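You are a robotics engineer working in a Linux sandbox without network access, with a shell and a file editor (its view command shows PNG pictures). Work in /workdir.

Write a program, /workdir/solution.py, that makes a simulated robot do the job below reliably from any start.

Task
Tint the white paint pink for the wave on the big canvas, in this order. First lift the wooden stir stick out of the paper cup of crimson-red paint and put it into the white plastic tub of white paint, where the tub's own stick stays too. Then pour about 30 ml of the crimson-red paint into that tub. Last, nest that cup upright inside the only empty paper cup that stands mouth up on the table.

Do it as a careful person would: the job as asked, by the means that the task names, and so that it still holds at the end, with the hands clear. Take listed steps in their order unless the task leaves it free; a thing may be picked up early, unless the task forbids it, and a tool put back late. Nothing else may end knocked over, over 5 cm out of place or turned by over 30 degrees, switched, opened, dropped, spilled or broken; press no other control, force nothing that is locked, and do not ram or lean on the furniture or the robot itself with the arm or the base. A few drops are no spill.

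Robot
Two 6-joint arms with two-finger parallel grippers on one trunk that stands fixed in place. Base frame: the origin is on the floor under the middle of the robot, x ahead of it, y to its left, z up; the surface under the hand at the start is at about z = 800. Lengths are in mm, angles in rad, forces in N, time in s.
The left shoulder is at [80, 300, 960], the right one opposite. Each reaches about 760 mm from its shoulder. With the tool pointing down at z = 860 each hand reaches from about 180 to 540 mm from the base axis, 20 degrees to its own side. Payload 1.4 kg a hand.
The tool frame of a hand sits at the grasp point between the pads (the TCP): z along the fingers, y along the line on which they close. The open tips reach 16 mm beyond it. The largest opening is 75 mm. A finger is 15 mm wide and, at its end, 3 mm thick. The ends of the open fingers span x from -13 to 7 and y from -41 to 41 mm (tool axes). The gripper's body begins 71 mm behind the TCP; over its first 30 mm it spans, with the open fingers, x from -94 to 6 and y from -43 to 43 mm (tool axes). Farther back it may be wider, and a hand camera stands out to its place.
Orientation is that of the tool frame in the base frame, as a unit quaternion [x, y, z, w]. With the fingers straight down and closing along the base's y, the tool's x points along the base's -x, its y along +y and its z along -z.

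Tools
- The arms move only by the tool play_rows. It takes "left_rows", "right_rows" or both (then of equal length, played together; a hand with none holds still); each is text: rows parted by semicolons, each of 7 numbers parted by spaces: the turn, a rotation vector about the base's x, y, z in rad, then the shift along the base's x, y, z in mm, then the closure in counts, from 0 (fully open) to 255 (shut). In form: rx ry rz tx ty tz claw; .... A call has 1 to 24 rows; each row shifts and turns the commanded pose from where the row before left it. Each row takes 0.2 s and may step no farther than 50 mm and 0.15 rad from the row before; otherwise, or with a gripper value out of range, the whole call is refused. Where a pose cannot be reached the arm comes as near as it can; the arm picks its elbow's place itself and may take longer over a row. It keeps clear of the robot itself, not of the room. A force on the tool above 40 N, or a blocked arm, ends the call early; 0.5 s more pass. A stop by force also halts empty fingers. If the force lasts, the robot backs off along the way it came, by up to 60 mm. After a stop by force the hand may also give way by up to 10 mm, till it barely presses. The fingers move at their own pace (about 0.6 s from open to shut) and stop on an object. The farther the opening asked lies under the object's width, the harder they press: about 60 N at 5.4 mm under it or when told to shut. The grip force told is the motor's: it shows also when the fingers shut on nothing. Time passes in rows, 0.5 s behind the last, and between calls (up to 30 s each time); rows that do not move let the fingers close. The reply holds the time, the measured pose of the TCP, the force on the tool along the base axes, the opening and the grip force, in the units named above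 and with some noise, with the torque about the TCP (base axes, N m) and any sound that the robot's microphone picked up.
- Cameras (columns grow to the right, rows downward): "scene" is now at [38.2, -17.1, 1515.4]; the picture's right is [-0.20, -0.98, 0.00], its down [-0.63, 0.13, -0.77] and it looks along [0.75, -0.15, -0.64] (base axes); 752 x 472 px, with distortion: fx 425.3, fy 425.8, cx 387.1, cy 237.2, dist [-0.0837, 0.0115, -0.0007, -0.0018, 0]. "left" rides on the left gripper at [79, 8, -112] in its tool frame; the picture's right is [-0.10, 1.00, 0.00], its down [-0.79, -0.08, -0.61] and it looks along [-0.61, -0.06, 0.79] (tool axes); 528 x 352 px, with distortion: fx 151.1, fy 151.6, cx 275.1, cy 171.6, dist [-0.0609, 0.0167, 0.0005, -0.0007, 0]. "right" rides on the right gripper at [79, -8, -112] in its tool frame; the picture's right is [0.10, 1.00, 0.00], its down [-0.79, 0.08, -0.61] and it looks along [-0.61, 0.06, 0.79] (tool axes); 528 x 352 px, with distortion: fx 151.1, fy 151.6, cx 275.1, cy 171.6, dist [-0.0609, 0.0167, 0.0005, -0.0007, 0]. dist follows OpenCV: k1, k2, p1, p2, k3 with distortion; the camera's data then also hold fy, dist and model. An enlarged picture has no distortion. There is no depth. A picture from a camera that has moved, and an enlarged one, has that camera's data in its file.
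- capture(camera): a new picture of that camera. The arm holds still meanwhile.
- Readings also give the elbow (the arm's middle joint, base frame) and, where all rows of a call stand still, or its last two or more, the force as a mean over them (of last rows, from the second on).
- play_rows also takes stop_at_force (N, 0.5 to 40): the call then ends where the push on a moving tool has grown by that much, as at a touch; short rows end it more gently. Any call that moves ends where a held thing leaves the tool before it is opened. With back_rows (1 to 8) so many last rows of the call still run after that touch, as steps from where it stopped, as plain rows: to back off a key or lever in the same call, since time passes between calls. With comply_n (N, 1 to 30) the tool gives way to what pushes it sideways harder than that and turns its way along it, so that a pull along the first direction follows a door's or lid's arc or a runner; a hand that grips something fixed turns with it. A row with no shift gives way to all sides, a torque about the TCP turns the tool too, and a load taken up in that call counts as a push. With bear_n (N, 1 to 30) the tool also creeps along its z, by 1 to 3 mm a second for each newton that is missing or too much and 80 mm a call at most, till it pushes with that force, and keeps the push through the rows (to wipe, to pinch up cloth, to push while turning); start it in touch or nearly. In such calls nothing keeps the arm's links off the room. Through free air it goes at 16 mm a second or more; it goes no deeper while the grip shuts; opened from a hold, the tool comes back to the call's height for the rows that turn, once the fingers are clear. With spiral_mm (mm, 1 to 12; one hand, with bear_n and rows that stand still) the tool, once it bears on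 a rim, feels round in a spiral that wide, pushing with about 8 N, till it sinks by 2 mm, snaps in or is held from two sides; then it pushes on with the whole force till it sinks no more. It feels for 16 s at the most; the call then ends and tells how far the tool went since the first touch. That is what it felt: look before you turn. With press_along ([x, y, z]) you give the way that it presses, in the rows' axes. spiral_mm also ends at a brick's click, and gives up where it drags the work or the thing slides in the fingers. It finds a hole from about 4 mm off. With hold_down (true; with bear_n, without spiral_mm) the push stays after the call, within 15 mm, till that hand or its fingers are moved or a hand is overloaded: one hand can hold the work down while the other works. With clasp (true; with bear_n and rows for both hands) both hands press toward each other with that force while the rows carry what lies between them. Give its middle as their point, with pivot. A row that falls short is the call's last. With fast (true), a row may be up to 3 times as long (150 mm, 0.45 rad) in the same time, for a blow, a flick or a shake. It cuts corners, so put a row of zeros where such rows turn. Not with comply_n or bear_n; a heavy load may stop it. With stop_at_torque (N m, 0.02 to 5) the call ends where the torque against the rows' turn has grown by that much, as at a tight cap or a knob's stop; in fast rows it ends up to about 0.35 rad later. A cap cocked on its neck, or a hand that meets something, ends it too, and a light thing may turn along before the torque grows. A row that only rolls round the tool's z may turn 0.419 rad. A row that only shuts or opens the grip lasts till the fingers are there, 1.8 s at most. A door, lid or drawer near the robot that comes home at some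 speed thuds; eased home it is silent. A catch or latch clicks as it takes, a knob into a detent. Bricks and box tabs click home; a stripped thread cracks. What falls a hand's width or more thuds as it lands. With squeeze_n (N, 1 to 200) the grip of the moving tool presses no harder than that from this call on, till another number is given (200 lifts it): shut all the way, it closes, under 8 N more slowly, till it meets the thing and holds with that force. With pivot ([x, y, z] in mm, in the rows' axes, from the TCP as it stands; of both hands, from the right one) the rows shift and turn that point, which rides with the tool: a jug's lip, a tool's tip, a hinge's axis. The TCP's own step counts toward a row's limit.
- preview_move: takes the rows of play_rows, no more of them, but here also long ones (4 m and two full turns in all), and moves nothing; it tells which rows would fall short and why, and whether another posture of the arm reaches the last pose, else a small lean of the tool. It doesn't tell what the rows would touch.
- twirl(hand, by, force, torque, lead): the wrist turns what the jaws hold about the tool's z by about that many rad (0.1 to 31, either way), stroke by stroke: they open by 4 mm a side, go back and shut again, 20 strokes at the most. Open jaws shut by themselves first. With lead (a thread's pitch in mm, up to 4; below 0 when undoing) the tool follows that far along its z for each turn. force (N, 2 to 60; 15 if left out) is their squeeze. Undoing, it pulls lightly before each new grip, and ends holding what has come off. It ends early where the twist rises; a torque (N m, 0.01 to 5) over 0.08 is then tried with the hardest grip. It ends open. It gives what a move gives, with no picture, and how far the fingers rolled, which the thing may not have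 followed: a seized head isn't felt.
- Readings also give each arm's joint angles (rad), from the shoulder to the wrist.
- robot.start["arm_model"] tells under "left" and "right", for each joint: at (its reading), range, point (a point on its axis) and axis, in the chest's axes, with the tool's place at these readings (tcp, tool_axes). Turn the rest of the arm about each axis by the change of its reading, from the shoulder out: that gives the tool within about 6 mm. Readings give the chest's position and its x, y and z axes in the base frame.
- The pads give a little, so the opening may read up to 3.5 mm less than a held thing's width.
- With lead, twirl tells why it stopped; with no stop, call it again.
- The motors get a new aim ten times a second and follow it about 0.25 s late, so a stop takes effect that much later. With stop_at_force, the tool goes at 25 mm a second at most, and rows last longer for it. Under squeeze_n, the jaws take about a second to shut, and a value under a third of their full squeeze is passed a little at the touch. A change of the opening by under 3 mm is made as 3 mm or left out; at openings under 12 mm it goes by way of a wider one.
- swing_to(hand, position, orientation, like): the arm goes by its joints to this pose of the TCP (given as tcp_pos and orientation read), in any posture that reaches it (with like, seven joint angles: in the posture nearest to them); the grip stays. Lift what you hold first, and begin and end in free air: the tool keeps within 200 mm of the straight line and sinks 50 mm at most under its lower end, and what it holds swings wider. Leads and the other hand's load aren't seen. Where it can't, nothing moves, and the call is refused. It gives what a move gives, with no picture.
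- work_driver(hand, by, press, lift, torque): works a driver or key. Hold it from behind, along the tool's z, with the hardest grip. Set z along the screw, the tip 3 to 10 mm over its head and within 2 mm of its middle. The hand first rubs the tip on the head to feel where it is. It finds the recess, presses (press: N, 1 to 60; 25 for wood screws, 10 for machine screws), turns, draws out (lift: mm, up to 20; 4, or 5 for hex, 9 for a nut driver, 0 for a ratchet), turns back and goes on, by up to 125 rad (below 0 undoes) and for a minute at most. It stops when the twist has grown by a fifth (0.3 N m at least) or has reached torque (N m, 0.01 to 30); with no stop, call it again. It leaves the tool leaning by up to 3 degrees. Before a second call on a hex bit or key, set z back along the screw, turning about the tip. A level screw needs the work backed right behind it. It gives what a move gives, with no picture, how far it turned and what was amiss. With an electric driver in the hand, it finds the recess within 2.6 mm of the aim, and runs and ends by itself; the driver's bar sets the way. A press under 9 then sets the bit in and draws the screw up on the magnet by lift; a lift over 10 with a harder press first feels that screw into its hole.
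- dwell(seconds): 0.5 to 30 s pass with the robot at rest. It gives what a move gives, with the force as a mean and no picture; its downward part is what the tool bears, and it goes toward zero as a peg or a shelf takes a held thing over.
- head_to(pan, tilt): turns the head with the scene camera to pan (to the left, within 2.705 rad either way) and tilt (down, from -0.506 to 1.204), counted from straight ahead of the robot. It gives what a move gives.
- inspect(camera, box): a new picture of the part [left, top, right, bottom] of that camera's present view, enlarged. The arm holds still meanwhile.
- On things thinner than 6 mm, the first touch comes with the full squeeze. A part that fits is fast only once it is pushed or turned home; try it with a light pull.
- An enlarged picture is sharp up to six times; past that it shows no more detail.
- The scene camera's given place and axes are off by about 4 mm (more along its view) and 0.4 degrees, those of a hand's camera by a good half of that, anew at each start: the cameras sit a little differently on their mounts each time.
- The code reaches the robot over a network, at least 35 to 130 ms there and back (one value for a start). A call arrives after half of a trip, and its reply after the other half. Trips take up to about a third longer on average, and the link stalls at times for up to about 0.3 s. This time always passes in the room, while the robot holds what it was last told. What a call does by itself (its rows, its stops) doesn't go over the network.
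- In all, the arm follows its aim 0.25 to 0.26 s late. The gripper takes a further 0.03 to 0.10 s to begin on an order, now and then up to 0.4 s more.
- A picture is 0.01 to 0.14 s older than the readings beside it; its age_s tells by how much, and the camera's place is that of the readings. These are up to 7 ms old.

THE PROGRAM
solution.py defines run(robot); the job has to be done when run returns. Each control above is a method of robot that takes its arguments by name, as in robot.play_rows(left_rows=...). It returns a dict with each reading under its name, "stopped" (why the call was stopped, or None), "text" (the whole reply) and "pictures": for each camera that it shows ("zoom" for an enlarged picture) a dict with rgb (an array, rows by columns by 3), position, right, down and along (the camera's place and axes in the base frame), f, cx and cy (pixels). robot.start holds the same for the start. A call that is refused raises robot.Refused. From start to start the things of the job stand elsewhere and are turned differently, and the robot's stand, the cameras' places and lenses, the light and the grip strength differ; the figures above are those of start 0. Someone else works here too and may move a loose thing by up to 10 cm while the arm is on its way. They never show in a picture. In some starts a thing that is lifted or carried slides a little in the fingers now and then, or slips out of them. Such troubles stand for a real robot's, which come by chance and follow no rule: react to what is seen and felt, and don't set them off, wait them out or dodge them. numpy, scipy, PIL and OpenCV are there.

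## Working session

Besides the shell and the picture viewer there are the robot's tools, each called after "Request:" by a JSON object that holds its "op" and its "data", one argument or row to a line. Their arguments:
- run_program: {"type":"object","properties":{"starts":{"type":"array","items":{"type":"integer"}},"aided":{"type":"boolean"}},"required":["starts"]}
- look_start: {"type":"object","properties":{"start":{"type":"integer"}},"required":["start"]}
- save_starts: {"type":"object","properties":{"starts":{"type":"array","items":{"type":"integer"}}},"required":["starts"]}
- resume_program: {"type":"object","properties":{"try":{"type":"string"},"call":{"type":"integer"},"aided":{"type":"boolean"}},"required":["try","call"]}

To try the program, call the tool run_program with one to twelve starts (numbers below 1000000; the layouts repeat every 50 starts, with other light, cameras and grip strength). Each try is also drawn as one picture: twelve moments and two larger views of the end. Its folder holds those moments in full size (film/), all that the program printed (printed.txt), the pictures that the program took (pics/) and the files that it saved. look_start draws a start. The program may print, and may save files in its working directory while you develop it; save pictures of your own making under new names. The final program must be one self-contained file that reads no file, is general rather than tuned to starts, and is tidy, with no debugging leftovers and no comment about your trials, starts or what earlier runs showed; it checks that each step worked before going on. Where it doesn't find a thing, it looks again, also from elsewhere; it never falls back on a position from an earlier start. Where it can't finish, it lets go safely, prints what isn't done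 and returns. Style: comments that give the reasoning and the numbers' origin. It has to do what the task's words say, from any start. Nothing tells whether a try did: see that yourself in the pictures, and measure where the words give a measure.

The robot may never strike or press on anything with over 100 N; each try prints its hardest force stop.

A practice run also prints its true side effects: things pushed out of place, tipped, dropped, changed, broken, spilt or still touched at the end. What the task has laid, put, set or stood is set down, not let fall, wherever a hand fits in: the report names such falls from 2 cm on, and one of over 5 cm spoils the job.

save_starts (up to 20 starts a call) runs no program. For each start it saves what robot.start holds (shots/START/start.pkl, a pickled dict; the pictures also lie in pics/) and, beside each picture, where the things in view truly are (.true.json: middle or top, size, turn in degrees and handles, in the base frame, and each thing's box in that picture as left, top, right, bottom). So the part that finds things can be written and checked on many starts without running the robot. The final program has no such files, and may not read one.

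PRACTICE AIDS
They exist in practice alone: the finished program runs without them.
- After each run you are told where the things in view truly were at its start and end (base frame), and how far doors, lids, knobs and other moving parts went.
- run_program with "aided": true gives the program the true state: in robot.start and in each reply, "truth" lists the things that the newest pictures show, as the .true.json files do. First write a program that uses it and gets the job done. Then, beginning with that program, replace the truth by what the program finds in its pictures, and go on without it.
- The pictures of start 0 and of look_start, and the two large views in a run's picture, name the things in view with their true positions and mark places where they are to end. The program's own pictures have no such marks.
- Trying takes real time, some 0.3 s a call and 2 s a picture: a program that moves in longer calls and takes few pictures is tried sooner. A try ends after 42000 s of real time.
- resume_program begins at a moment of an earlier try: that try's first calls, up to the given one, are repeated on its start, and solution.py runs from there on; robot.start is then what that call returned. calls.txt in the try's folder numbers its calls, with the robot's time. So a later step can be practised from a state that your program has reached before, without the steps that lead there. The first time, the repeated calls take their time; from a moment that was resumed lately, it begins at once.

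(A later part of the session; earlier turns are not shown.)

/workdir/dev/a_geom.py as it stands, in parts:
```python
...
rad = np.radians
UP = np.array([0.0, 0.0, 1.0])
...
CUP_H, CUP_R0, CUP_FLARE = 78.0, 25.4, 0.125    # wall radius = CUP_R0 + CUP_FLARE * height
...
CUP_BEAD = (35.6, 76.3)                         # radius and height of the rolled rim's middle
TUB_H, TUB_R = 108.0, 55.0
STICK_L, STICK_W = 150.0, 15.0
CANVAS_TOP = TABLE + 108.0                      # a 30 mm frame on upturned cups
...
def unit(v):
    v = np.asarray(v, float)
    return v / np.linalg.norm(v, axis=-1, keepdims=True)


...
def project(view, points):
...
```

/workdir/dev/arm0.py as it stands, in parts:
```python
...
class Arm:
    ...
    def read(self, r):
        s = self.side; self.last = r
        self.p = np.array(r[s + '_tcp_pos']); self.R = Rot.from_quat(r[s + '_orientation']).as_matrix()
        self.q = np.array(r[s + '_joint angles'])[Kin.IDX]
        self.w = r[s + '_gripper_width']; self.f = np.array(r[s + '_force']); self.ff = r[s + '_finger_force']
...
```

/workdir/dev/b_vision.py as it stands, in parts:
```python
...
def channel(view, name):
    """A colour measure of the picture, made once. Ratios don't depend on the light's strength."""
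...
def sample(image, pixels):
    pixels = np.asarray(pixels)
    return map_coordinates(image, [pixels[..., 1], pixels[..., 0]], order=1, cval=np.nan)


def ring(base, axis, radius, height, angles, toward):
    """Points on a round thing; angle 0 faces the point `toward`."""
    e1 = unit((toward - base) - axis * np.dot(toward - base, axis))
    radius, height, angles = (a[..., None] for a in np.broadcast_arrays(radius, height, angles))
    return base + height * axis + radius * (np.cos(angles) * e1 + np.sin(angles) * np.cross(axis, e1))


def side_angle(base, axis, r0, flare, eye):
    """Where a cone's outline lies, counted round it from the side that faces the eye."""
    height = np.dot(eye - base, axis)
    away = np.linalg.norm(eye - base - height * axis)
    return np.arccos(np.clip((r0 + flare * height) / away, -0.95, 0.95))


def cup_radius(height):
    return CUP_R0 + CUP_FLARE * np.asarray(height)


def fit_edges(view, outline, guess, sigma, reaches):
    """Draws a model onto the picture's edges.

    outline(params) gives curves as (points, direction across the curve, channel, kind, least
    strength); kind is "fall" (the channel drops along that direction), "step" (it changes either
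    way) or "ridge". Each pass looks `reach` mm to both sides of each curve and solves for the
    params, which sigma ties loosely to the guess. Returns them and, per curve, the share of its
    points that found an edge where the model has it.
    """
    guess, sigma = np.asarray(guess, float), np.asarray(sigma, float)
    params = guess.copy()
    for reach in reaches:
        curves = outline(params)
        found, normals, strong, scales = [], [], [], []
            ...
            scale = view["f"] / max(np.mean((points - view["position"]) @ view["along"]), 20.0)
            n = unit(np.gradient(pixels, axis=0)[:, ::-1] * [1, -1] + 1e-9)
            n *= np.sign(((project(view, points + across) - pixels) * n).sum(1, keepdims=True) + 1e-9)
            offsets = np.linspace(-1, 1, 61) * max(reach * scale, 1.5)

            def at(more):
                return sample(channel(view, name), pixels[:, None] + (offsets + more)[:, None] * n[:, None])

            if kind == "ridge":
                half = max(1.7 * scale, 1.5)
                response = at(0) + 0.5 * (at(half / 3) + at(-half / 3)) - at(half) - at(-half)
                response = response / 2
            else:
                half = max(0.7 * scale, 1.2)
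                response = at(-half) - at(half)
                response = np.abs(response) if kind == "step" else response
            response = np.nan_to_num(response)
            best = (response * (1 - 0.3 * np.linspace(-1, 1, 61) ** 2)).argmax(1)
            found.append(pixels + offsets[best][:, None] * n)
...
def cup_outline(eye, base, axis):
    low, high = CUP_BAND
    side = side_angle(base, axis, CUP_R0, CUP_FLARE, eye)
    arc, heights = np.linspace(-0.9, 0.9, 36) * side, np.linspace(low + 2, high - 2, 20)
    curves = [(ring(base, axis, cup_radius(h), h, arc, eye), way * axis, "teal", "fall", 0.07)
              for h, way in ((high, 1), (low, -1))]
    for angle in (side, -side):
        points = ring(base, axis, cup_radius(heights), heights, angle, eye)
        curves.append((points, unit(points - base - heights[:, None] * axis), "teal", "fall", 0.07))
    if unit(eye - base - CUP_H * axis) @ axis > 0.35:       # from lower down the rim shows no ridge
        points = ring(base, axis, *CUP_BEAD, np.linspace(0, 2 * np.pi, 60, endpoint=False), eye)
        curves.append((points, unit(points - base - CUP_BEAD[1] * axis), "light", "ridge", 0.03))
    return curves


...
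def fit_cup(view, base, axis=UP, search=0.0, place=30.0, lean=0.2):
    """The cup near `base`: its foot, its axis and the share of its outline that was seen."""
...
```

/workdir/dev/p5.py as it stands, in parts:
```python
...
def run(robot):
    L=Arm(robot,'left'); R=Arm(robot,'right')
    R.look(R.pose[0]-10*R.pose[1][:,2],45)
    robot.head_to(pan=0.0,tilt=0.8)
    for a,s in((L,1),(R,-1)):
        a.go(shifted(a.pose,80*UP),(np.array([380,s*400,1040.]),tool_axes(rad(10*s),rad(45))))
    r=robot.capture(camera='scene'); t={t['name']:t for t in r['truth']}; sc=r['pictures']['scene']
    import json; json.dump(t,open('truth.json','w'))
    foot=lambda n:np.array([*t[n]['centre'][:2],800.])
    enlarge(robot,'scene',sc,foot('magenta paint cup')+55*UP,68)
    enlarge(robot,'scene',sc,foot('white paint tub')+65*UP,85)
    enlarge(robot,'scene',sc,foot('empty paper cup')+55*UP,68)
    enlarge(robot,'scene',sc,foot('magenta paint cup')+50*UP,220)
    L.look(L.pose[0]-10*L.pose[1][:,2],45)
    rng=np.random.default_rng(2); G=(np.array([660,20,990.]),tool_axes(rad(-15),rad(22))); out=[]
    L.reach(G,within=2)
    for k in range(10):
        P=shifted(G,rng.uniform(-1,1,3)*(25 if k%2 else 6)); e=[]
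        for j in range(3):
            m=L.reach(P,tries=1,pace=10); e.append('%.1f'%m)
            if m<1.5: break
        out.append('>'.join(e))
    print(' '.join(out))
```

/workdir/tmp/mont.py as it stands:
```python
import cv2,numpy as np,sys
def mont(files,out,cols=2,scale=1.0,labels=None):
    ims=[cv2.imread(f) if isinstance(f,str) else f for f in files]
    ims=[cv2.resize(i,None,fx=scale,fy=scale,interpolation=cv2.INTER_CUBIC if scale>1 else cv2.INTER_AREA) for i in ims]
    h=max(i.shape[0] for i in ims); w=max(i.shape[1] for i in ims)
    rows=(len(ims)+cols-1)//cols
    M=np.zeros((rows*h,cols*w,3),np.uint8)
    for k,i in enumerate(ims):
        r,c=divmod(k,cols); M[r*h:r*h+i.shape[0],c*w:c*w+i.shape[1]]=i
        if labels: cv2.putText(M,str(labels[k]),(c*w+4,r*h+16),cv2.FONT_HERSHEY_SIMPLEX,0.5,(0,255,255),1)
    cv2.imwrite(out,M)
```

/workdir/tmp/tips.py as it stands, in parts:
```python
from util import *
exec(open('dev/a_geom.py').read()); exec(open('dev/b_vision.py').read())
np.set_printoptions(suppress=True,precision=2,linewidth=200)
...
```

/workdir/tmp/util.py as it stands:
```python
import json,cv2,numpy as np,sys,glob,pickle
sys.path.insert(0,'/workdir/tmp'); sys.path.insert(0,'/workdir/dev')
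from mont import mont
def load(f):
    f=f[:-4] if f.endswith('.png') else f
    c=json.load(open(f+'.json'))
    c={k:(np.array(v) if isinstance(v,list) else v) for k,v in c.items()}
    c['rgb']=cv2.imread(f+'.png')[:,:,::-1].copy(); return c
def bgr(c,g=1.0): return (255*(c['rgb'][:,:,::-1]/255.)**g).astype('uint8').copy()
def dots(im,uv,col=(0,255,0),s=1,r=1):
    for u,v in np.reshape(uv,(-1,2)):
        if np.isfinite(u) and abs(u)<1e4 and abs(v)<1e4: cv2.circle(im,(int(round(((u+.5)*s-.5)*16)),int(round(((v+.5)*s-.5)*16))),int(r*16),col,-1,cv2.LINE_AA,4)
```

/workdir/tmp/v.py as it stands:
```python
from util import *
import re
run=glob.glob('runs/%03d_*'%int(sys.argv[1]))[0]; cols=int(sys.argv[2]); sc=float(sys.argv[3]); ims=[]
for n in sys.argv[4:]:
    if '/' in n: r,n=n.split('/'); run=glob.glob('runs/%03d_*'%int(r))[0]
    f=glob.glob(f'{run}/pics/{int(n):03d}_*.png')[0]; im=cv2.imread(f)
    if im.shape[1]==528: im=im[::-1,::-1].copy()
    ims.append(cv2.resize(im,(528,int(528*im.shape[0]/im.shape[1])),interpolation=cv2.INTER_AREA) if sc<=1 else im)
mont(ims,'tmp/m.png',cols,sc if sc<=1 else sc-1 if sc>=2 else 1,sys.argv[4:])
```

```bash
cd /workdir; cat tmp/cupcal.py; python3 tmp/v.py 6 3 1 113 139 151 163 169 5/53 5/64 6/171; ls runs/006_start6/pics/*.png runs/005_start6/pics/*.png | xargs -n1 basename | tr '\n' ' '
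```

```text
from util import *
from kin import *
exec(open('dev/arm0.py').read())
from scipy.ndimage import map_coordinates
def teal(c):
    a=cv2.GaussianBlur(c['rgb'].astype(np.float32),(0,0),0.8); return (a[...,1]+a[...,2]-2*a[...,0])/(a.sum(2)+30)
def gray(c): return cv2.GaussianBlur(c['rgb'].astype(np.float32).mean(2),(0,0),0.8)
c=load('runs/003_start0/pics/004_zoom'); T=teal(c); G=gray(c)
# params: x,y, r at0, slope, hb0,hb1, rim r, rim h, bottom h
def contour(p,cam):
    x,y,r0,k,h0,h1,rr,hr,hb=p
    v=cam['position']-[x,y,800]; a0=np.arctan2(v[1],v[0]); ph=np.arccos((r0+k*v[2])/np.hypot(*v[:2]))
    ring=lambda r,h,a:np.stack([x+r*np.cos(a),y+r*np.sin(a),800+h+0*a],-1)
    a=a0+np.linspace(-1,1,40)*ph*0.9; hs=np.linspace(h0+3,h1-3,20)
    return [ring(r0+k*h1,h1,a),ring(r0+k*h0,h0,a),ring(r0+k*hs,hs,a0+ph+0*hs),ring(r0+k*hs,hs,a0-ph+0*hs),ring(rr,hr,np.linspace(0,6.2,80)),ring(r0+k*hb,hb,a)]
def fit(c,p,free,rads):
  T=teal(c); G=gray(c); p=np.array(p,float)
  for rad in rads:
    C=[project(c,x) for x in contour(p,c)]; mid=np.vstack(C[:2]).mean(0); data=[]
    for i,uv in enumerate(C):
        t=np.gradient(uv,axis=0); n=np.stack([t[:,1],-t[:,0]],-1); n/=np.linalg.norm(n,axis=1)[:,None]
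        ref=uv.mean(0) if i==4 else C[1].mean(0) if i==0 else mid
        if np.mean(((uv-ref)*n).sum(1)[(slice(15,25) if i==0 else slice(None))])<0: n=-n
        s=np.arange(-rad,rad+.1,.25); S=uv[:,None]+s[None,:,None]*n[:,None]
        smp=lambda I,o:map_coordinates(I,(S+o*n[:,None])[...,::-1].transpose(2,0,1),order=1)
        if i<4: r=smp(T,-1.5)-smp(T,1.5)
        elif i==4: r=smp(G,-1)+smp(G,0)+smp(G,1)-1.5*smp(G,-5)-1.5*smp(G,5)
        else: r=smp(G,-1.5)-smp(G,1.5)
        data.append((uv+s[r.argmax(1)][:,None]*n,n))
    def res(z):
        q=p.copy(); q[free]=z
        return np.concatenate([((project(c,x)-e)*n).sum(1) for x,(e,n) in zip(contour(q,c),data)])
    o=least_squares(res,p[free],loss='cauchy',f_scale=max(.5,rad/8)); p[free]=o.x
  return p,np.median(abs(o.fun)),data
ims=[]
for f,xy in (('004',(768,27)),('002',(693,-123))):
    c=load(f'runs/003_start0/pics/{f}_zoom')
    p,e,_=fit(c,[*xy,25.5,.125,15.7,61,35.7,76.3,0],[0,1],[40,25,15])
    p,e,data=fit(c,p,[0,1,2,3,4,5,6,7],[15,10,6,4,3]); print(p.round(3),e)
    im=bgr(c,0.7); im=cv2.resize(im,None,fx=2,fy=2,interpolation=cv2.INTER_CUBIC)
    for x in contour(p,c): dots(im,project(c,x),(0,0,255),2,1.2)
    u,v=project(c,[p[0],p[1],845]).astype(int)*2
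    ims.append(im[max(0,v-340):v+340,u-300:u+300])
mont(ims,'tmp/m.png',2)
000_left.png 000_right.png 000_scene.png 005_scene.png 006_zoom.png 011_zoom.png 019_zoom.png 027_zoom.png 035_zoom.png 038_scene.png 039_zoom.png 041_scene.png 042_left.png 051_scene.png 053_zoom.png 054_left.png 055_scene.png 064_zoom.png 065_scene.png 066_zoom.png 068_scene.png 070_scene.png 071_zoom.png 072_zoom.png 078_zoom.png 082_zoom.png 088_zoom.png 089_scene.png 090_zoom.png 092_scene.png 093_zoom.png 095_scene.png 097_scene.png 098_zoom.png 093_zoom.png 107_zoom.png 109_scene.png 110_zoom.png 112_scene.png 113_zoom.png 118_scene.png 119_zoom.png 120_zoom.png 122_zoom.png 125_scene.png 126_zoom.png 127_zoom.png 129_zoom.png 132_scene.png 133_zoom.png 134_zoom.png 136_zoom.png 138_scene.png 139_zoom.png 140_zoom.png 142_zoom.png 144_scene.png 145_zoom.png 146_zoom.png 148_zoom.png 150_scene.png 151_zoom.png 152_zoom.png 154_zoom.png 156_scene.png 157_zoom.png 158_zoom.png 160_zoom.png 162_scene.png 163_zoom.png 164_zoom.png 168_zoom.png 169_zoom.png 170_scene.png 171_zoom.png 
```

View /workdir/tmp/m.png

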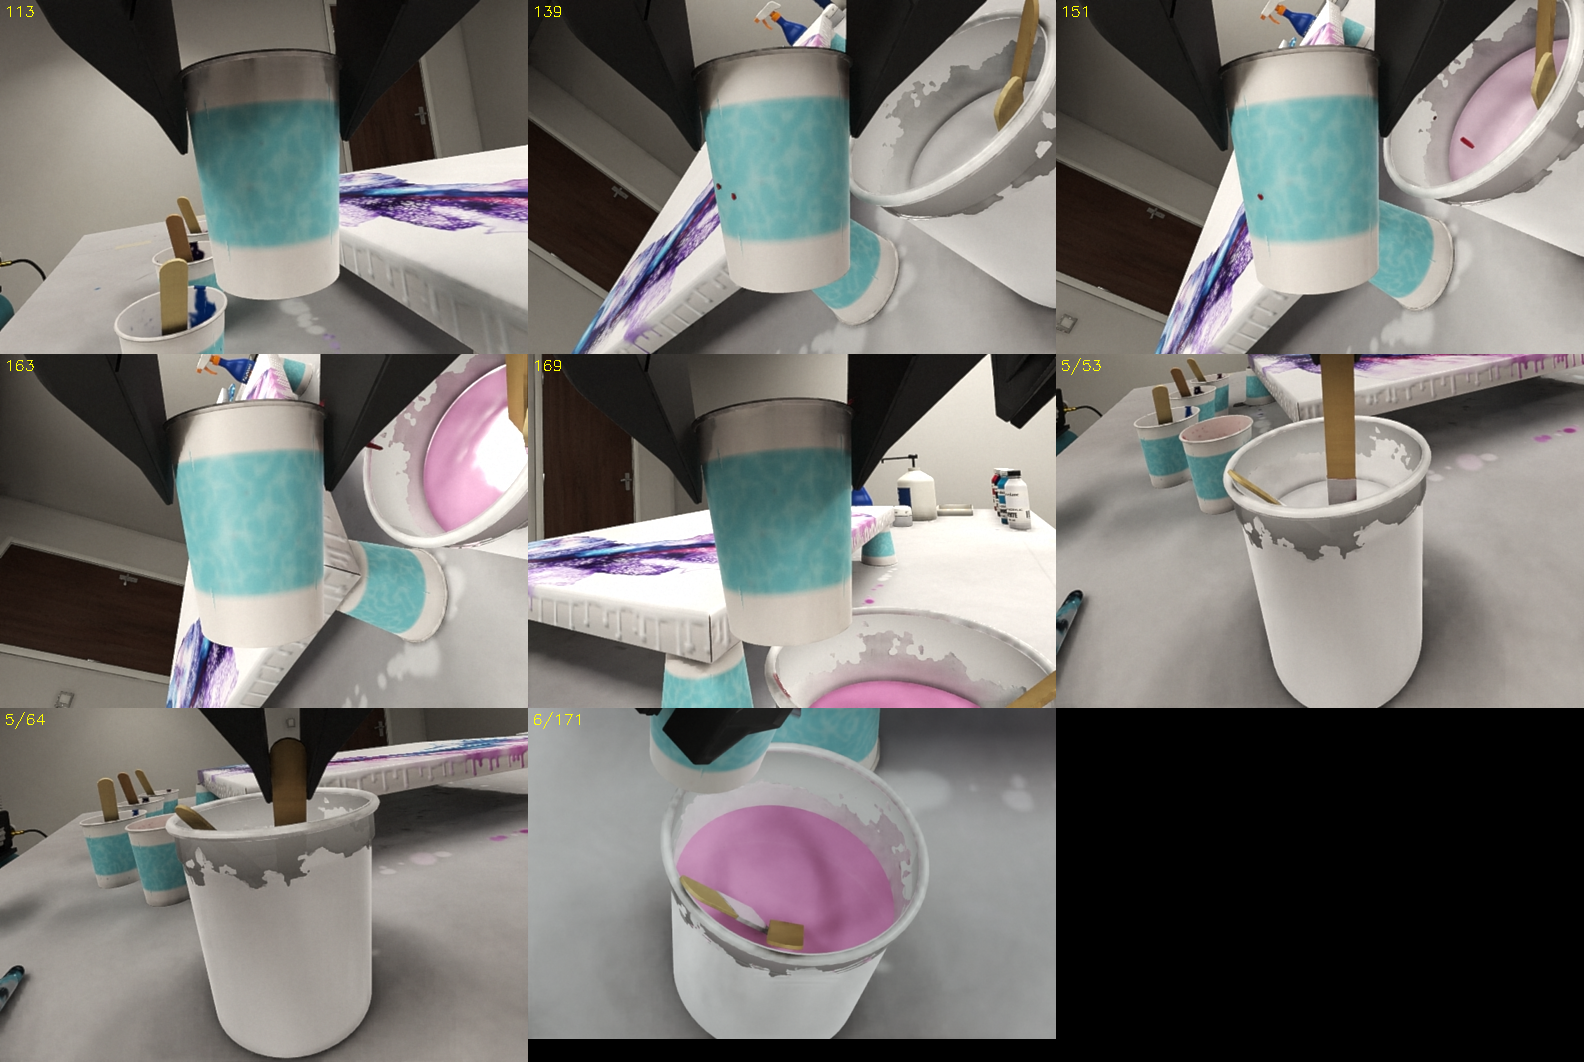

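```bash
cd /workdir; cat > tmp/lib.py <<'E'
from util import *
for _f in ('a_geom','b_vision'): exec(open(f'/workdir/dev/{_f}.py').read())
np.set_printoptions(suppress=True,precision=2,linewidth=200)
S9=(1,8,14,20,30,38,15,26,33,37)
def truth9(s): return json.load(open(f'runs/009_start{s}/truth.json'))
def foot(t,n): return np.array([*t[n]['centre'][:2],800.])
def draw(v,curves,g=0.8,s=1):
    im=bgr(v,g)
    if s!=1: im=cv2.resize(im,None,fx=s,fy=s,interpolation=cv2.INTER_CUBIC)
    for c in curves: dots(im,project(v,c[0] if isinstance(c,tuple) else c),(0,0,255),s,1.0)
    return im
E
cat > tmp/tubcal.py <<'E'
from lib import *
def outline(eye,base,sh,axis=UP):
    ro,hr,r0,fl,rb,hb,ri=sh
    side=side_angle(base,axis,r0,fl,eye); C=[]
    a=np.linspace(0,2*np.pi,80,endpoint=False)
    p=ring(base,axis,ro,hr,a,eye); C.append((p,unit(p-base-hr*axis),'light','ridge',0.02))
    hs=np.linspace(14,65,20)
    for an in (side,-side):
        p=ring(base,axis,r0+fl*hs,hs,an,eye); C.append((p,unit(p-base-hs[:,None]*axis),'light','fall',0.04))
    C.append((ring(base,axis,rb,hb,np.linspace(-.85,.85,30)*side,eye),-axis,'light','fall',0.04))
    return C
ims=[]
for s in S9:
    v=load(f'runs/009_start{s}/pics/008_zoom.png'); b=foot(truth9(s),'white paint tub'); sh=np.array([52.5,105.5,43,0.07,42.5,2,0])
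    q,h=fit_edges(v,lambda q:outline(v['position'],b+np.r_[q,0],sh),np.zeros(2),[20,20],(14,10,6,4))
    b=b+np.r_[q,0]
    q,h=fit_edges(v,lambda q:outline(v['position'],b+np.r_[q[:2],0],sh+q[2:]),np.zeros(9),[20,20,3,3,3,.03,3,.1,1],(5,4,3,2,1.5,1.5))
    print(s,b-foot(truth9(s),'white paint tub')+np.r_[q[:2],0],(sh+q[2:]).round(3).tolist(),h)
    ims.append(draw(v,outline(v['position'],b+np.r_[q[:2],0],sh+q[2:]))[:,150:620])
mont(ims[:3],'tmp/m.png',3)
E
python3 tmp/tubcal.py
```

```text
1 [-4.09 -2.77  0.  ] [57.573, 106.348, 44.105, 0.098, 44.136, 2.0, 0.0] [0.97 1.   1.   1.  ]
8 [-5.53  5.46  0.  ] [56.88, 105.746, 43.83, 0.099, 43.96, 2.0, 0.0] [0.81 0.95 1.   1.  ]
14 [-3.34 -1.63  0.  ] [56.356, 104.049, 43.968, 0.098, 44.041, 2.002, 0.0] [0.7 1.  1.  1. ]
20 [ 10.35 -10.54   0.  ] [58.097, 106.643, 44.237, 0.1, 44.166, 2.0, 0.0] [0.97 1.   1.   1.  ]
30 [ 1.56 -3.06  0.  ] [56.935, 104.891, 44.322, 0.098, 44.317, 2.001, 0.0] [0.72 1.   1.   1.  ]
38 [  4.98 -15.33   0.  ] [57.69, 106.103, 43.943, 0.099, 43.801, 2.0, 0.0] [0.75 1.   1.   1.  ]
15 [12.85 -3.04  0.  ] [52.628, 98.411, 44.284, 0.1, 44.146, 2.007, 0.0] [0.4 1.  1.  1. ]
26 [-10.44  -3.08   0.  ] [56.468, 105.605, 43.852, 0.093, 43.94, 2.001, 0.0] [0.91 1.   1.   1.  ]
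33 [-2.27 -4.73  0.  ] [57.113, 105.675, 43.697, 0.099, 43.775, 2.0, 0.0] [0.97 1.   1.   1.  ]
37 [-6.54 -4.12  0.  ] [56.95, 106.333, 43.925, 0.097, 44.051, 2.0, 0.0] [0.96 1.   1.   1.  ]
```

View /workdir/tmp/m.png

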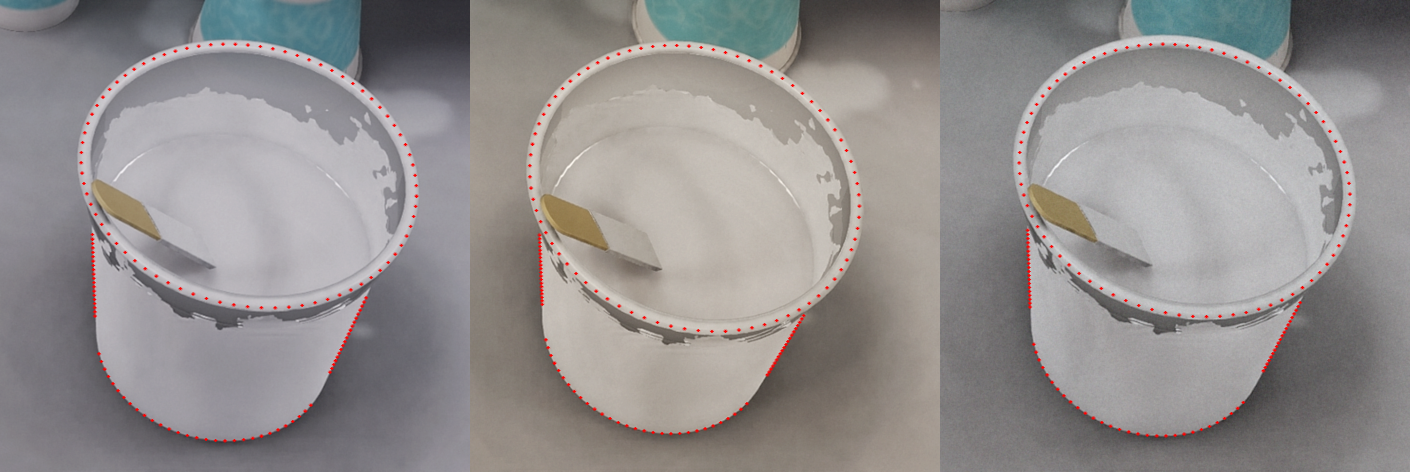

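```bash
cd /workdir; python3 - <<'E'
s=open('dev/b_vision.py').read()
s=s.replace('''kind is "fall" (the channel drops along that direction), "step" (it changes either
    way) or "ridge". Each''','''kind is "fall" (the channel drops along that direction), "step" (it changes either
    way) or a bright ridge's half width in mm. Each''')
s=s.replace('''            if kind == "ridge":
                half = max(1.7 * scale, 1.5)
''','''            if kind not in ("fall", "step"):
                half = max(kind * scale, 1.5)
''').replace('"light", "ridge", 0.03','"light", 1.7, 0.03')
s+='''

def tub_radius(height):
    return TUB_R0 + TUB_FLARE * np.asarray(height)


def tub_outline(eye, base, axis):
    rim = ring(base, axis, *TUB_BEAD, np.linspace(0, 2 * np.pi, 80, endpoint=False), eye)
    side, heights = side_angle(base, axis, TUB_R0, TUB_FLARE, eye), np.linspace(10, 68, 20)
    curves = [(rim, unit(rim - base - TUB_BEAD[1] * axis), "light", 3.2, 0.03),
              (ring(base, axis, tub_radius(1.0), 2.0, np.linspace(-0.85, 0.85, 30) * side, eye), -axis, "light", "fall", 0.04)]
    for angle in (side, -side):
        points = ring(base, axis, tub_radius(heights), heights, angle, eye)
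        curves.append((points, unit(points - base - heights[:, None] * axis), "light", "fall", 0.04))
    return curves
'''
open('dev/b_vision.py','w').write(s)
s=open('dev/a_geom.py').read()
s=s.replace("TUB_H, TUB_R = 108.0, 55.0\n","TUB_H, TUB_R0, TUB_FLARE = 108.0, 44.0, 0.098\nTUB_BEAD = (57.3, 106.0)\n")
open('dev/a_geom.py','w').write(s)
E
cat > tmp/lev.py <<'E'
from lib import *
import matplotlib; matplotlib.use('Agg'); import matplotlib.pyplot as P
f,ax=P.subplots(2,2,figsize=(14,9)); ax=ax.ravel()
def tubfit(v,b):
    q,h=fit_edges(v,lambda q:tub_outline(v['position'],b+q,UP),np.zeros(3),[20,20,10],(16,12,8,5,3,2,1.5)); return b+q,h
for s in S9:
    v=load(f'runs/009_start{s}/pics/008_zoom.png'); b,h=tubfit(v,foot(truth9(s),'white paint tub')); print(s,b-foot(truth9(s),'white paint tub'),h,end=' ')
    H=np.arange(45,75,.2)[:,None]; A=np.pi+np.linspace(-.9,.9,60)
    L=sample(channel(v,'light'),project(v,ring(b,UP,tub_radius(H)-1,H,A,v['position'])))
    ax[0].plot(H[:,0],L.mean(1)-L.mean(),label=str(s)); ax[1].plot(H[4:-4,0],np.abs(L[8:]-L[:-8]).mean(1))
    v=load(f'runs/009_start{s}/pics/007_zoom.png'); b,a,h=fit_cup(v,foot(truth9(s),'magenta paint cup'),search=25,lean=0.01); print(b-foot(truth9(s),'magenta paint cup'),h)
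    H=np.arange(25,70,.2)[:,None]; A=np.pi+np.linspace(-.7,.7,60); px=project(v,ring(b,UP,cup_radius(H)-.5,H,A,v['position']))
    ax[2].plot(H[:,0],np.median(sample(channel(v,'red'),px),1)); g=np.log(v['rgb'][...,1]+10.); ax[3].plot(H[:,0],np.median(sample(g,px),1))
ax[0].legend(); P.tight_layout(); P.savefig('tmp/m.png',dpi=80)
E
python3 tmp/lev.py
```

```text
Traceback (most recent call last):
  File "/workdir/tmp/lev.py", line 2, in <module>
    import matplotlib; matplotlib.use('Agg'); import matplotlib.pyplot as P
    ^^^^^^^^^^^^^^^^^
ModuleNotFoundError: No module named 'matplotlib'
```

View /workdir/tmp/m.png

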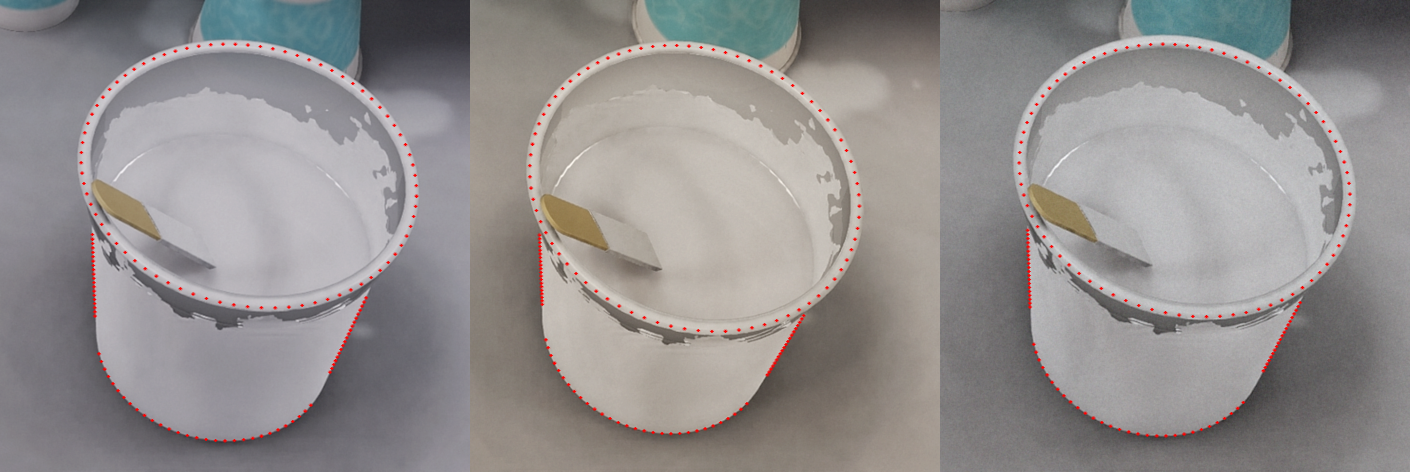

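```bash
cd /workdir; cat >> tmp/lib.py <<'E'
def plot(series,w=700,h=350,ylim=None):
    im=np.full((h,w,3),255,np.uint8); X=np.concatenate([s[0] for s in series]); Y=np.concatenate([s[1] for s in series])
    x0,x1=np.nanmin(X),np.nanmax(X); y0,y1=ylim or (np.nanmin(Y),np.nanmax(Y))
    for k,(x,y) in enumerate(series):
        col=[int(c) for c in cv2.cvtColor(np.uint8([[[k*37%180,255,200]]]),cv2.COLOR_HSV2BGR)[0,0]]
        p=np.stack([40+(np.array(x)-x0)/(x1-x0)*(w-50),h-20-(np.nan_to_num(y)-y0)/(y1-y0)*(h-30)],1)
        cv2.polylines(im,[(p*16).astype('int32')],False,col,1,cv2.LINE_AA,4)
    for t in np.linspace(0,1,7):
        cv2.putText(im,'%.4g'%(x0+t*(x1-x0)),(int(25+t*(w-60)),h-4),0,.4,(0,0,0)); cv2.putText(im,'%.3g'%(y0+t*(y1-y0)),(0,int(h-18-t*(h-30))),0,.4,(0,0,0))
    return im
E
cat > tmp/lev.py <<'E'
from lib import *
def tubfit(v,b):
    q,h=fit_edges(v,lambda q:tub_outline(v['position'],b+q,UP),np.zeros(3),[20,20,10],(16,12,8,5,3,2,1.5)); return b+q,h
P=[[],[],[],[]]; U=[]
for s in S9:
    v=load(f'runs/009_start{s}/pics/008_zoom.png'); b,h=tubfit(v,foot(truth9(s),'white paint tub')); print(s,b-foot(truth9(s),'white paint tub'),h,end=' ')
    H=np.arange(48,72.1,.2)[:,None]; A=np.pi+np.linspace(-1.2,1.2,230)
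    L=sample(channel(v,'light'),project(v,ring(b,UP,tub_radius(H)-1,H,A,v['position'])))
    U.append(np.clip(128+(L-L.mean())*900,0,255)[::-1].astype('uint8')[...,None].repeat(3,2))
    P[0].append((H[:,0],L.mean(1)-L.mean())); P[1].append((H[4:-4,0],np.abs(L[8:]-L[:-8]).mean(1)))
    v=load(f'runs/009_start{s}/pics/007_zoom.png'); b,a,h=fit_cup(v,foot(truth9(s),'magenta paint cup'),search=25,lean=0.01); print(b-foot(truth9(s),'magenta paint cup'),h)
    H=np.arange(30,60.1,.2)[:,None]; A=np.pi+np.linspace(-.7,.7,60); px=project(v,ring(b,UP,cup_radius(H)-.5,H,A,v['position']))
    P[2].append((H[:,0],np.median(sample(channel(v,'red'),px),1))); g=np.log(v['rgb'][...,1]+10.); P[3].append((H[:,0],np.median(sample(g,px),1)))
im=np.vstack([np.hstack(U[:5]),np.hstack(U[5:])])
mont([plot(p,575,300) for p in P],'tmp/m.png',2); cv2.imwrite('tmp/m.png',np.vstack([cv2.imread('tmp/m.png'),im]))
E
python3 tmp/lev.py
```

```text
1 [-4.   -2.87 -0.3 ] [0.68 1.   1.   0.95] [-8.12 -2.49  5.48] [1.   1.   0.95 0.9  1.  ]
8 [-3.01  4.69 -5.2 ] [0.68 1.   0.95 0.95] [-6.96  5.35  1.39] [0.97 1.   0.9  0.85 0.98]
14 [-1.35 -2.34 -3.78] [0.66 1.   1.   0.95] [-4.84 -0.44  0.86] [1.   1.   0.9  0.9  0.98]
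20 [ 8.   -9.9   3.28] [0.95 1.   1.   1.  ] [  3.86 -11.03  10.55] [1.   1.   0.95 0.9  1.  ]
30 [ 0.27 -2.85  1.85] [0.69 1.   1.   0.95] [-3.74 -2.45  7.8 ] [1.   1.   0.9  0.9  0.98]
38 [  6.26 -15.65  -1.56] [0.76 1.   1.   0.95] [  2.61 -17.64   4.85] [1.   1.   0.95 0.9  0.97]
15 [10.48 -2.11  3.62] [0.89 1.   1.   1.  ] [ 7.29 -1.42 11.21] [1.  1.  0.9 0.9 1. ]
26 [-6.04 -4.69 -8.21] [0.57 1.   1.   0.95] [-9.9  -3.5  -5.49] [1.   1.   0.9  0.9  0.98]
33 [ 1.71 -5.78 -5.38] [0.88 1.   1.   1.  ] [-2.17 -5.63  0.13] [1.   1.   0.95 0.9  1.  ]
37 [-4.55 -4.45 -3.32] [0.61 1.   1.   1.  ] [-7.58 -5.81  0.67] [1.   1.   0.9  0.9  0.98]
```

View /workdir/tmp/m.png

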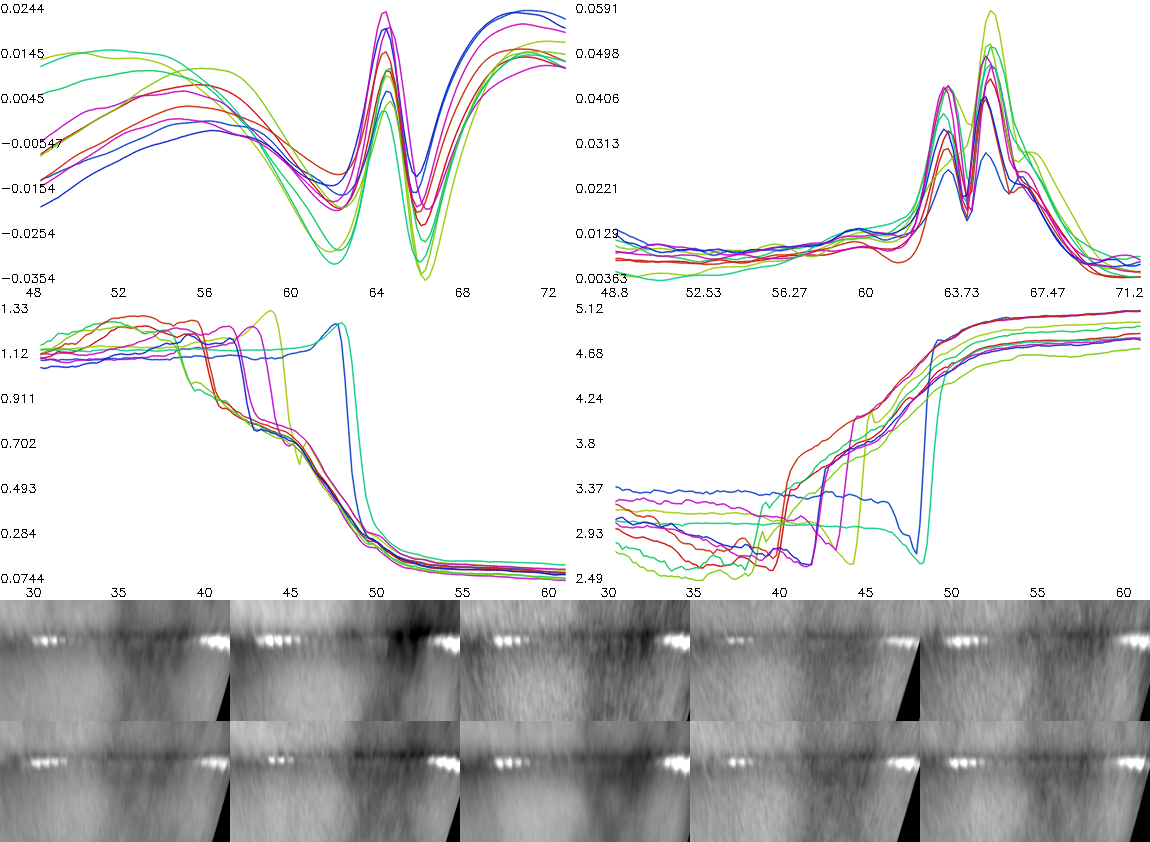

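```bash
cd /workdir; python3 tmp/v.py 5 3 1 11 27 35 39 42 66 71 82 98
```

```text
(no output)
```

View /workdir/tmp/m.png

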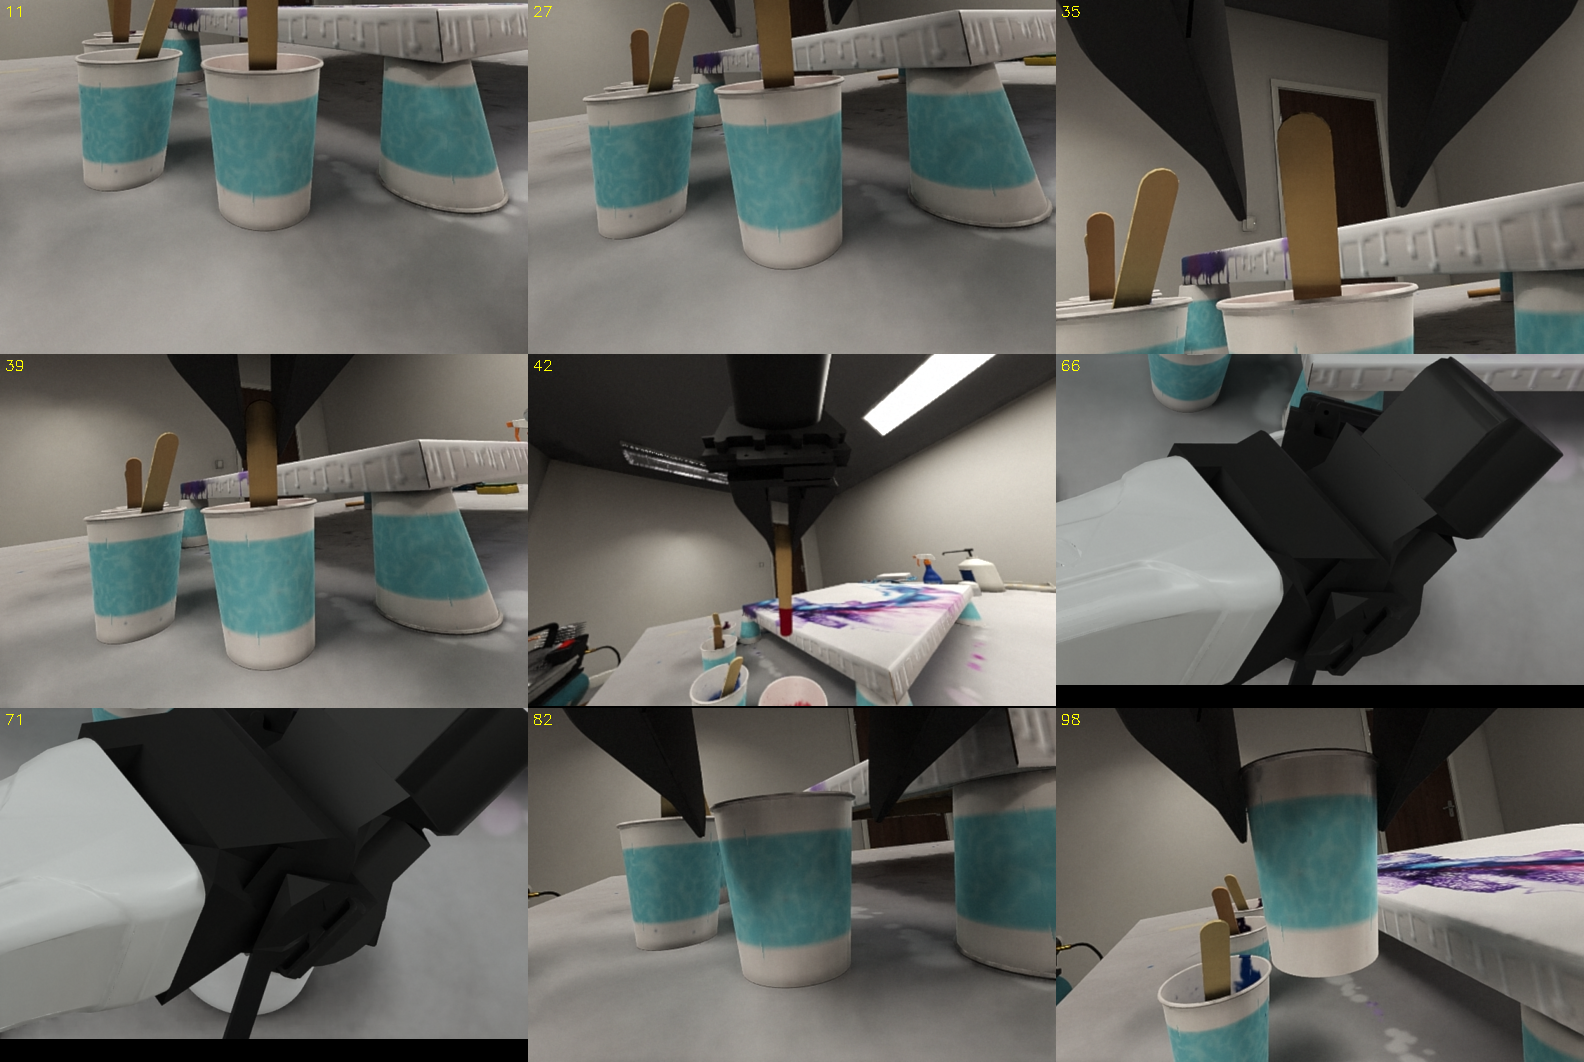

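```bash
cd /workdir; cat > tmp/oval.py <<'E'
from lib import *
def outline(eye,base,axis,e):
    C=cup_outline(eye,base,axis)[:4]
    side=side_angle(base,axis,CUP_R0,CUP_FLARE,eye); arc=np.linspace(-.85,.85,30)*side
    C.append((ring(base,axis,CUP_R0,0.,arc,eye),-axis,'light','step',0.05))
    C.append((ring(base,axis,36.5,77.3,arc*.8,eye),axis,'light','step',0.05))
    y=unit(np.cross(axis,eye-base)); x=np.cross(y,axis); out=[]
    for p,*r in C:
        d=p-base; h=(d@axis)/78; k=e[0]+e[1]*h+e[2]*h*h
        out.append((p-(k*(d@y))[:,None]*y+(e[3]*k*(d@x))[:,None]*x,*r))
    return out
ims=[]
for f in ('006_start6/pics/113','006_start6/pics/139','006_start6/pics/169','005_start6/pics/098'):
    v=load(f'runs/{f}_zoom.png'); eye=v['position']
    # tool frame from the camera's
    cam=np.array([[-0.10,1,0],[-0.79,-.08,-.61],[-.61,-.06,.79]]); u,_,w=np.linalg.svd(cam); cam=u@w
    R=np.array([v['right'],v['down'],v['along']]).T@cam; tcp=eye-R@[79.5,7.7,-112.3]
    p=rad(28); ax=R@[-np.cos(p),0,-np.sin(p)]; fw=R@[-np.sin(p),0,np.cos(p)]
    b,a,h=fit_cup(v,tcp+6*fw-60*ax,ax,search=20)
    e1=unit(np.cross(a,eye-b)); e2=np.cross(a,e1)
    def pose(q): t=unit(a+q[3]*e1+q[4]*e2); return b+40*a+q[:3]-40*t,t
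    for sig in ([.1,.1,.1,1e-4],[1e-4,.1,1e-4,1e-4],[1e-4,1e-4,.1,1e-4],[1e-4,.1,.1,1.]):
        q,h=fit_edges(v,lambda q:outline(eye,*pose(q),q[5:]),np.r_[np.zeros(5),0,.05*(sig[1]>.01),.05*(sig[2]>.01),1],np.r_[10,10,10,.2,.2,sig],(6,5,4,3,2,1.5,1.5))
        bb,aa=pose(q); print(f[-3:],R.T@(bb+68*aa-tcp),np.degrees(np.arcsin(R.T@aa))[1:],q[5:].round(3).tolist(),h)
    ims.append(draw(v,outline(eye,*pose(q),q[5:]),s=1.5)[::-1,::-1][:,200:600])
mont(ims,'tmp/m.png',4)
E
python3 tmp/oval.py
```

```text
113 [-12.74  -2.77  10.49] [ -0.36 -25.18] [0.125, -0.044, -0.061, 1.0] [0.97 1.   0.8  0.95 1.   0.97]
113 [-12.03  -5.54   7.97] [ -1.12 -26.82] [0.0, 0.001, -0.0, 1.0] [0.83 0.72 0.25 1.   0.5  0.83]
113 [-12.07  -5.78   8.08] [ -1.44 -26.68] [0.0, 0.0, -0.015, 1.0] [0.83 0.72 0.2  1.   0.5  0.83]
113 [-10.84  -2.15   2.18] [  0.03 -29.79] [0.0, 0.258, -0.111, -1.255] [1.   0.78 0.45 0.8  0.77 1.  ]
139 [-12.76  -2.71   9.81] [ -0.25 -25.  ] [0.131, -0.032, -0.107, 1.0] [0.94 1.   0.95 0.75 1.   0.87]
139 [-13.    -3.29   8.4 ] [  0.39 -27.81] [0.0, 0.084, -0.0, 1.0] [0.86 0.86 0.25 1.   0.27 1.  ]
139 [-12.81  -3.58   9.94] [  0.82 -25.73] [0.0, 0.0, 0.069, 1.0] [0.81 0.69 0.   0.9  0.43 0.9 ]
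139 [-10.96  -1.58   1.22] [  0.53 -30.66] [0.0, 0.279, -0.12, -1.28] [1.   0.83 0.6  0.75 0.77 0.93]
169 [-12.43  -3.08   9.64] [ -0.87 -24.39] [0.12, -0.036, -0.075, 1.0] [1.   1.   0.7  1.   0.87 0.93]
169 [-12.47  -3.08   8.42] [  0.78 -26.24] [0.0, 0.083, -0.0, 1.0] [0.81 0.75 0.3  1.   0.4  0.63]
169 [-11.99  -5.41   7.98] [ -1.27 -25.3 ] [0.0, 0.0, -0.013, 1.0] [0.83 0.69 0.1  1.   0.4  0.8 ]
169 [-10.64  -1.83   0.21] [  0.14 -30.25] [0.0, 0.303, -0.075, -0.952] [1.   0.89 0.5  0.4  0.67 1.  ]
098 [-12.07  -3.22  11.4 ] [ -0.92 -24.23] [0.164, -0.026, -0.086, 1.0] [0.89 1.   0.95 0.95 1.   0.9 ]
098 [-11.67  -4.67   9.96] [  0.51 -25.43] [0.0, 0.103, -0.0, 1.0] [0.69 0.69 0.35 1.   0.5  0.7 ]
098 [-10.02  -8.3    7.54] [ -2.75 -24.46] [0.0, 0.0, -0.045, 1.0] [0.75 0.58 0.05 1.   0.73 0.8 ]
098 [-10.37  -2.92   2.44] [ -0.18 -29.5 ] [0.0, 0.256, -0.022, -0.652] [0.97 0.72 0.2  0.5  0.6  1.  ]
```

View /workdir/tmp/m.png

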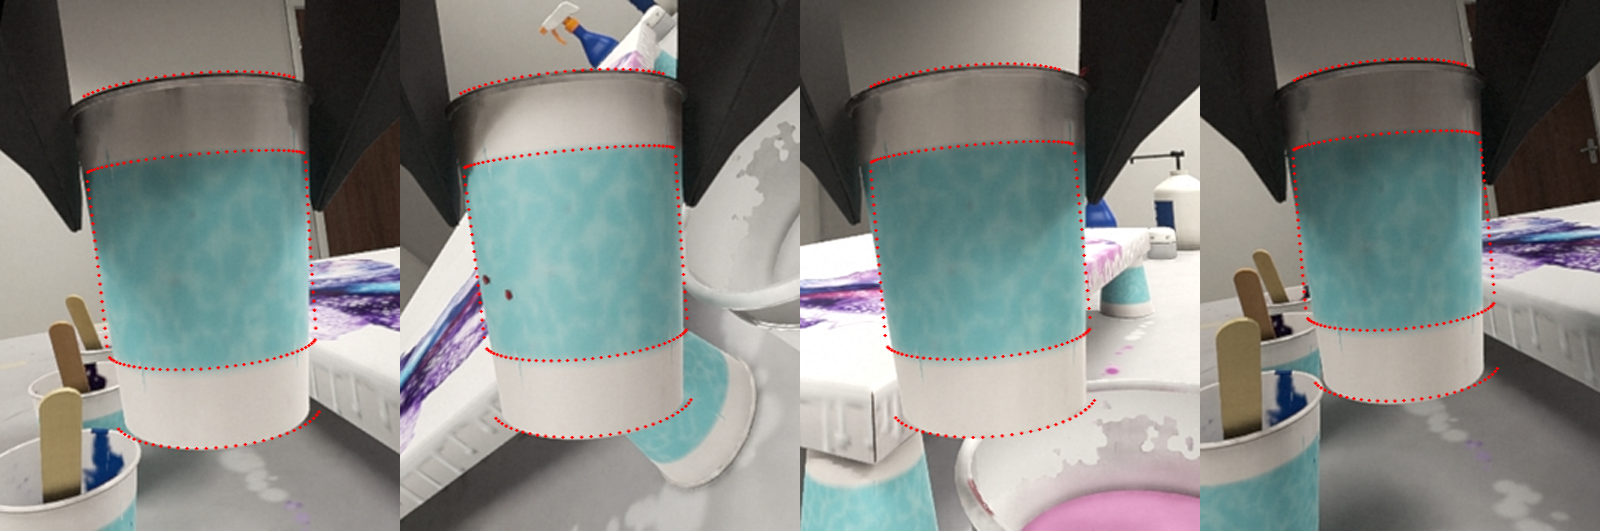

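```bash
cd /workdir; python3 - <<'E'
s=open('tmp/oval.py').read()
a=s.index('    for sig in'); b=s.index('    ims.append')
s=s[:a]+'''    for cr,sg in ((0,1e-4),(1,1e-4),(.5,1.)):
        q,h=fit_edges(v,lambda q:outline(eye,*pose(q),q[5:]),np.r_[np.zeros(5),.1,0,0,cr],np.r_[10,10,10,.2,.2,.1,1e-4,1e-4,sg],(8,6,5,4,3,2,1.5,1.5))
        bb,aa=pose(q); print(f[-3:],R.T@(bb+68*aa-tcp),np.degrees(np.arcsin(R.T@aa))[1:],q[5:].round(3).tolist(),h)
'''+s[b:]
open('tmp/oval.py','w').write(s)
E
python3 tmp/oval.py
```

```text
113 [-11.84  -2.58   7.31] [ -0.44 -26.88] [0.095, -0.0, -0.0, -0.0] [0.97 1.   0.8  1.   1.   1.  ]
113 [-12.8   -2.72   9.66] [ -0.32 -26.5 ] [0.083, -0.0, -0.0, 1.0] [0.94 0.94 0.85 1.   1.   0.8 ]
113 [-9.33 -1.95  1.55] [ -0.32 -27.63] [0.129, 0.0, 0.0, -1.584] [1.  1.  0.7 1.  0.9 1. ]
139 [-12.03  -2.22   7.58] [  0.06 -26.3 ] [0.097, -0.0, -0.0, -0.0] [0.89 0.97 0.75 0.9  0.93 1.  ]
139 [-12.92  -2.39   9.77] [  0.02 -25.96] [0.087, -0.0, -0.0, 1.0] [0.83 0.94 0.75 0.9  0.97 0.83]
139 [-9.76 -1.63  2.01] [  0.41 -27.33] [0.124, 0.0, 0.0, -1.553] [1.   0.89 0.75 0.9  0.9  0.97]
169 [-11.77  -2.07   7.15] [  0.32 -25.74] [0.101, -0.0, -0.0, -0.0] [0.86 1.   0.65 1.   0.7  1.  ]
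169 [-12.8   -2.23   9.36] [  0.31 -25.73] [0.089, -0.0, -0.0, 1.0] [0.86 1.   0.65 1.   0.67 0.9 ]
169 [-9.29 -1.71  1.26] [  0.24 -26.28] [0.133, 0.0, 0.0, -1.586] [1.   0.97 0.65 1.   0.73 1.  ]
098 [-10.83  -2.8    7.34] [ -0.74 -25.82] [0.142, -0.0, -0.0, -0.0] [0.94 1.   0.7  1.   1.   0.97]
098 [-12.17  -3.13  11.04] [ -0.84 -25.11] [0.124, -0.0, -0.0, 1.0] [0.83 1.   0.75 1.   0.97 0.9 ]
098 [-8.71 -2.16  1.94] [ -0.42 -26.79] [0.17, 0.0, 0.0, -1.108] [1.   1.   0.7  1.   0.97 1.  ]
```

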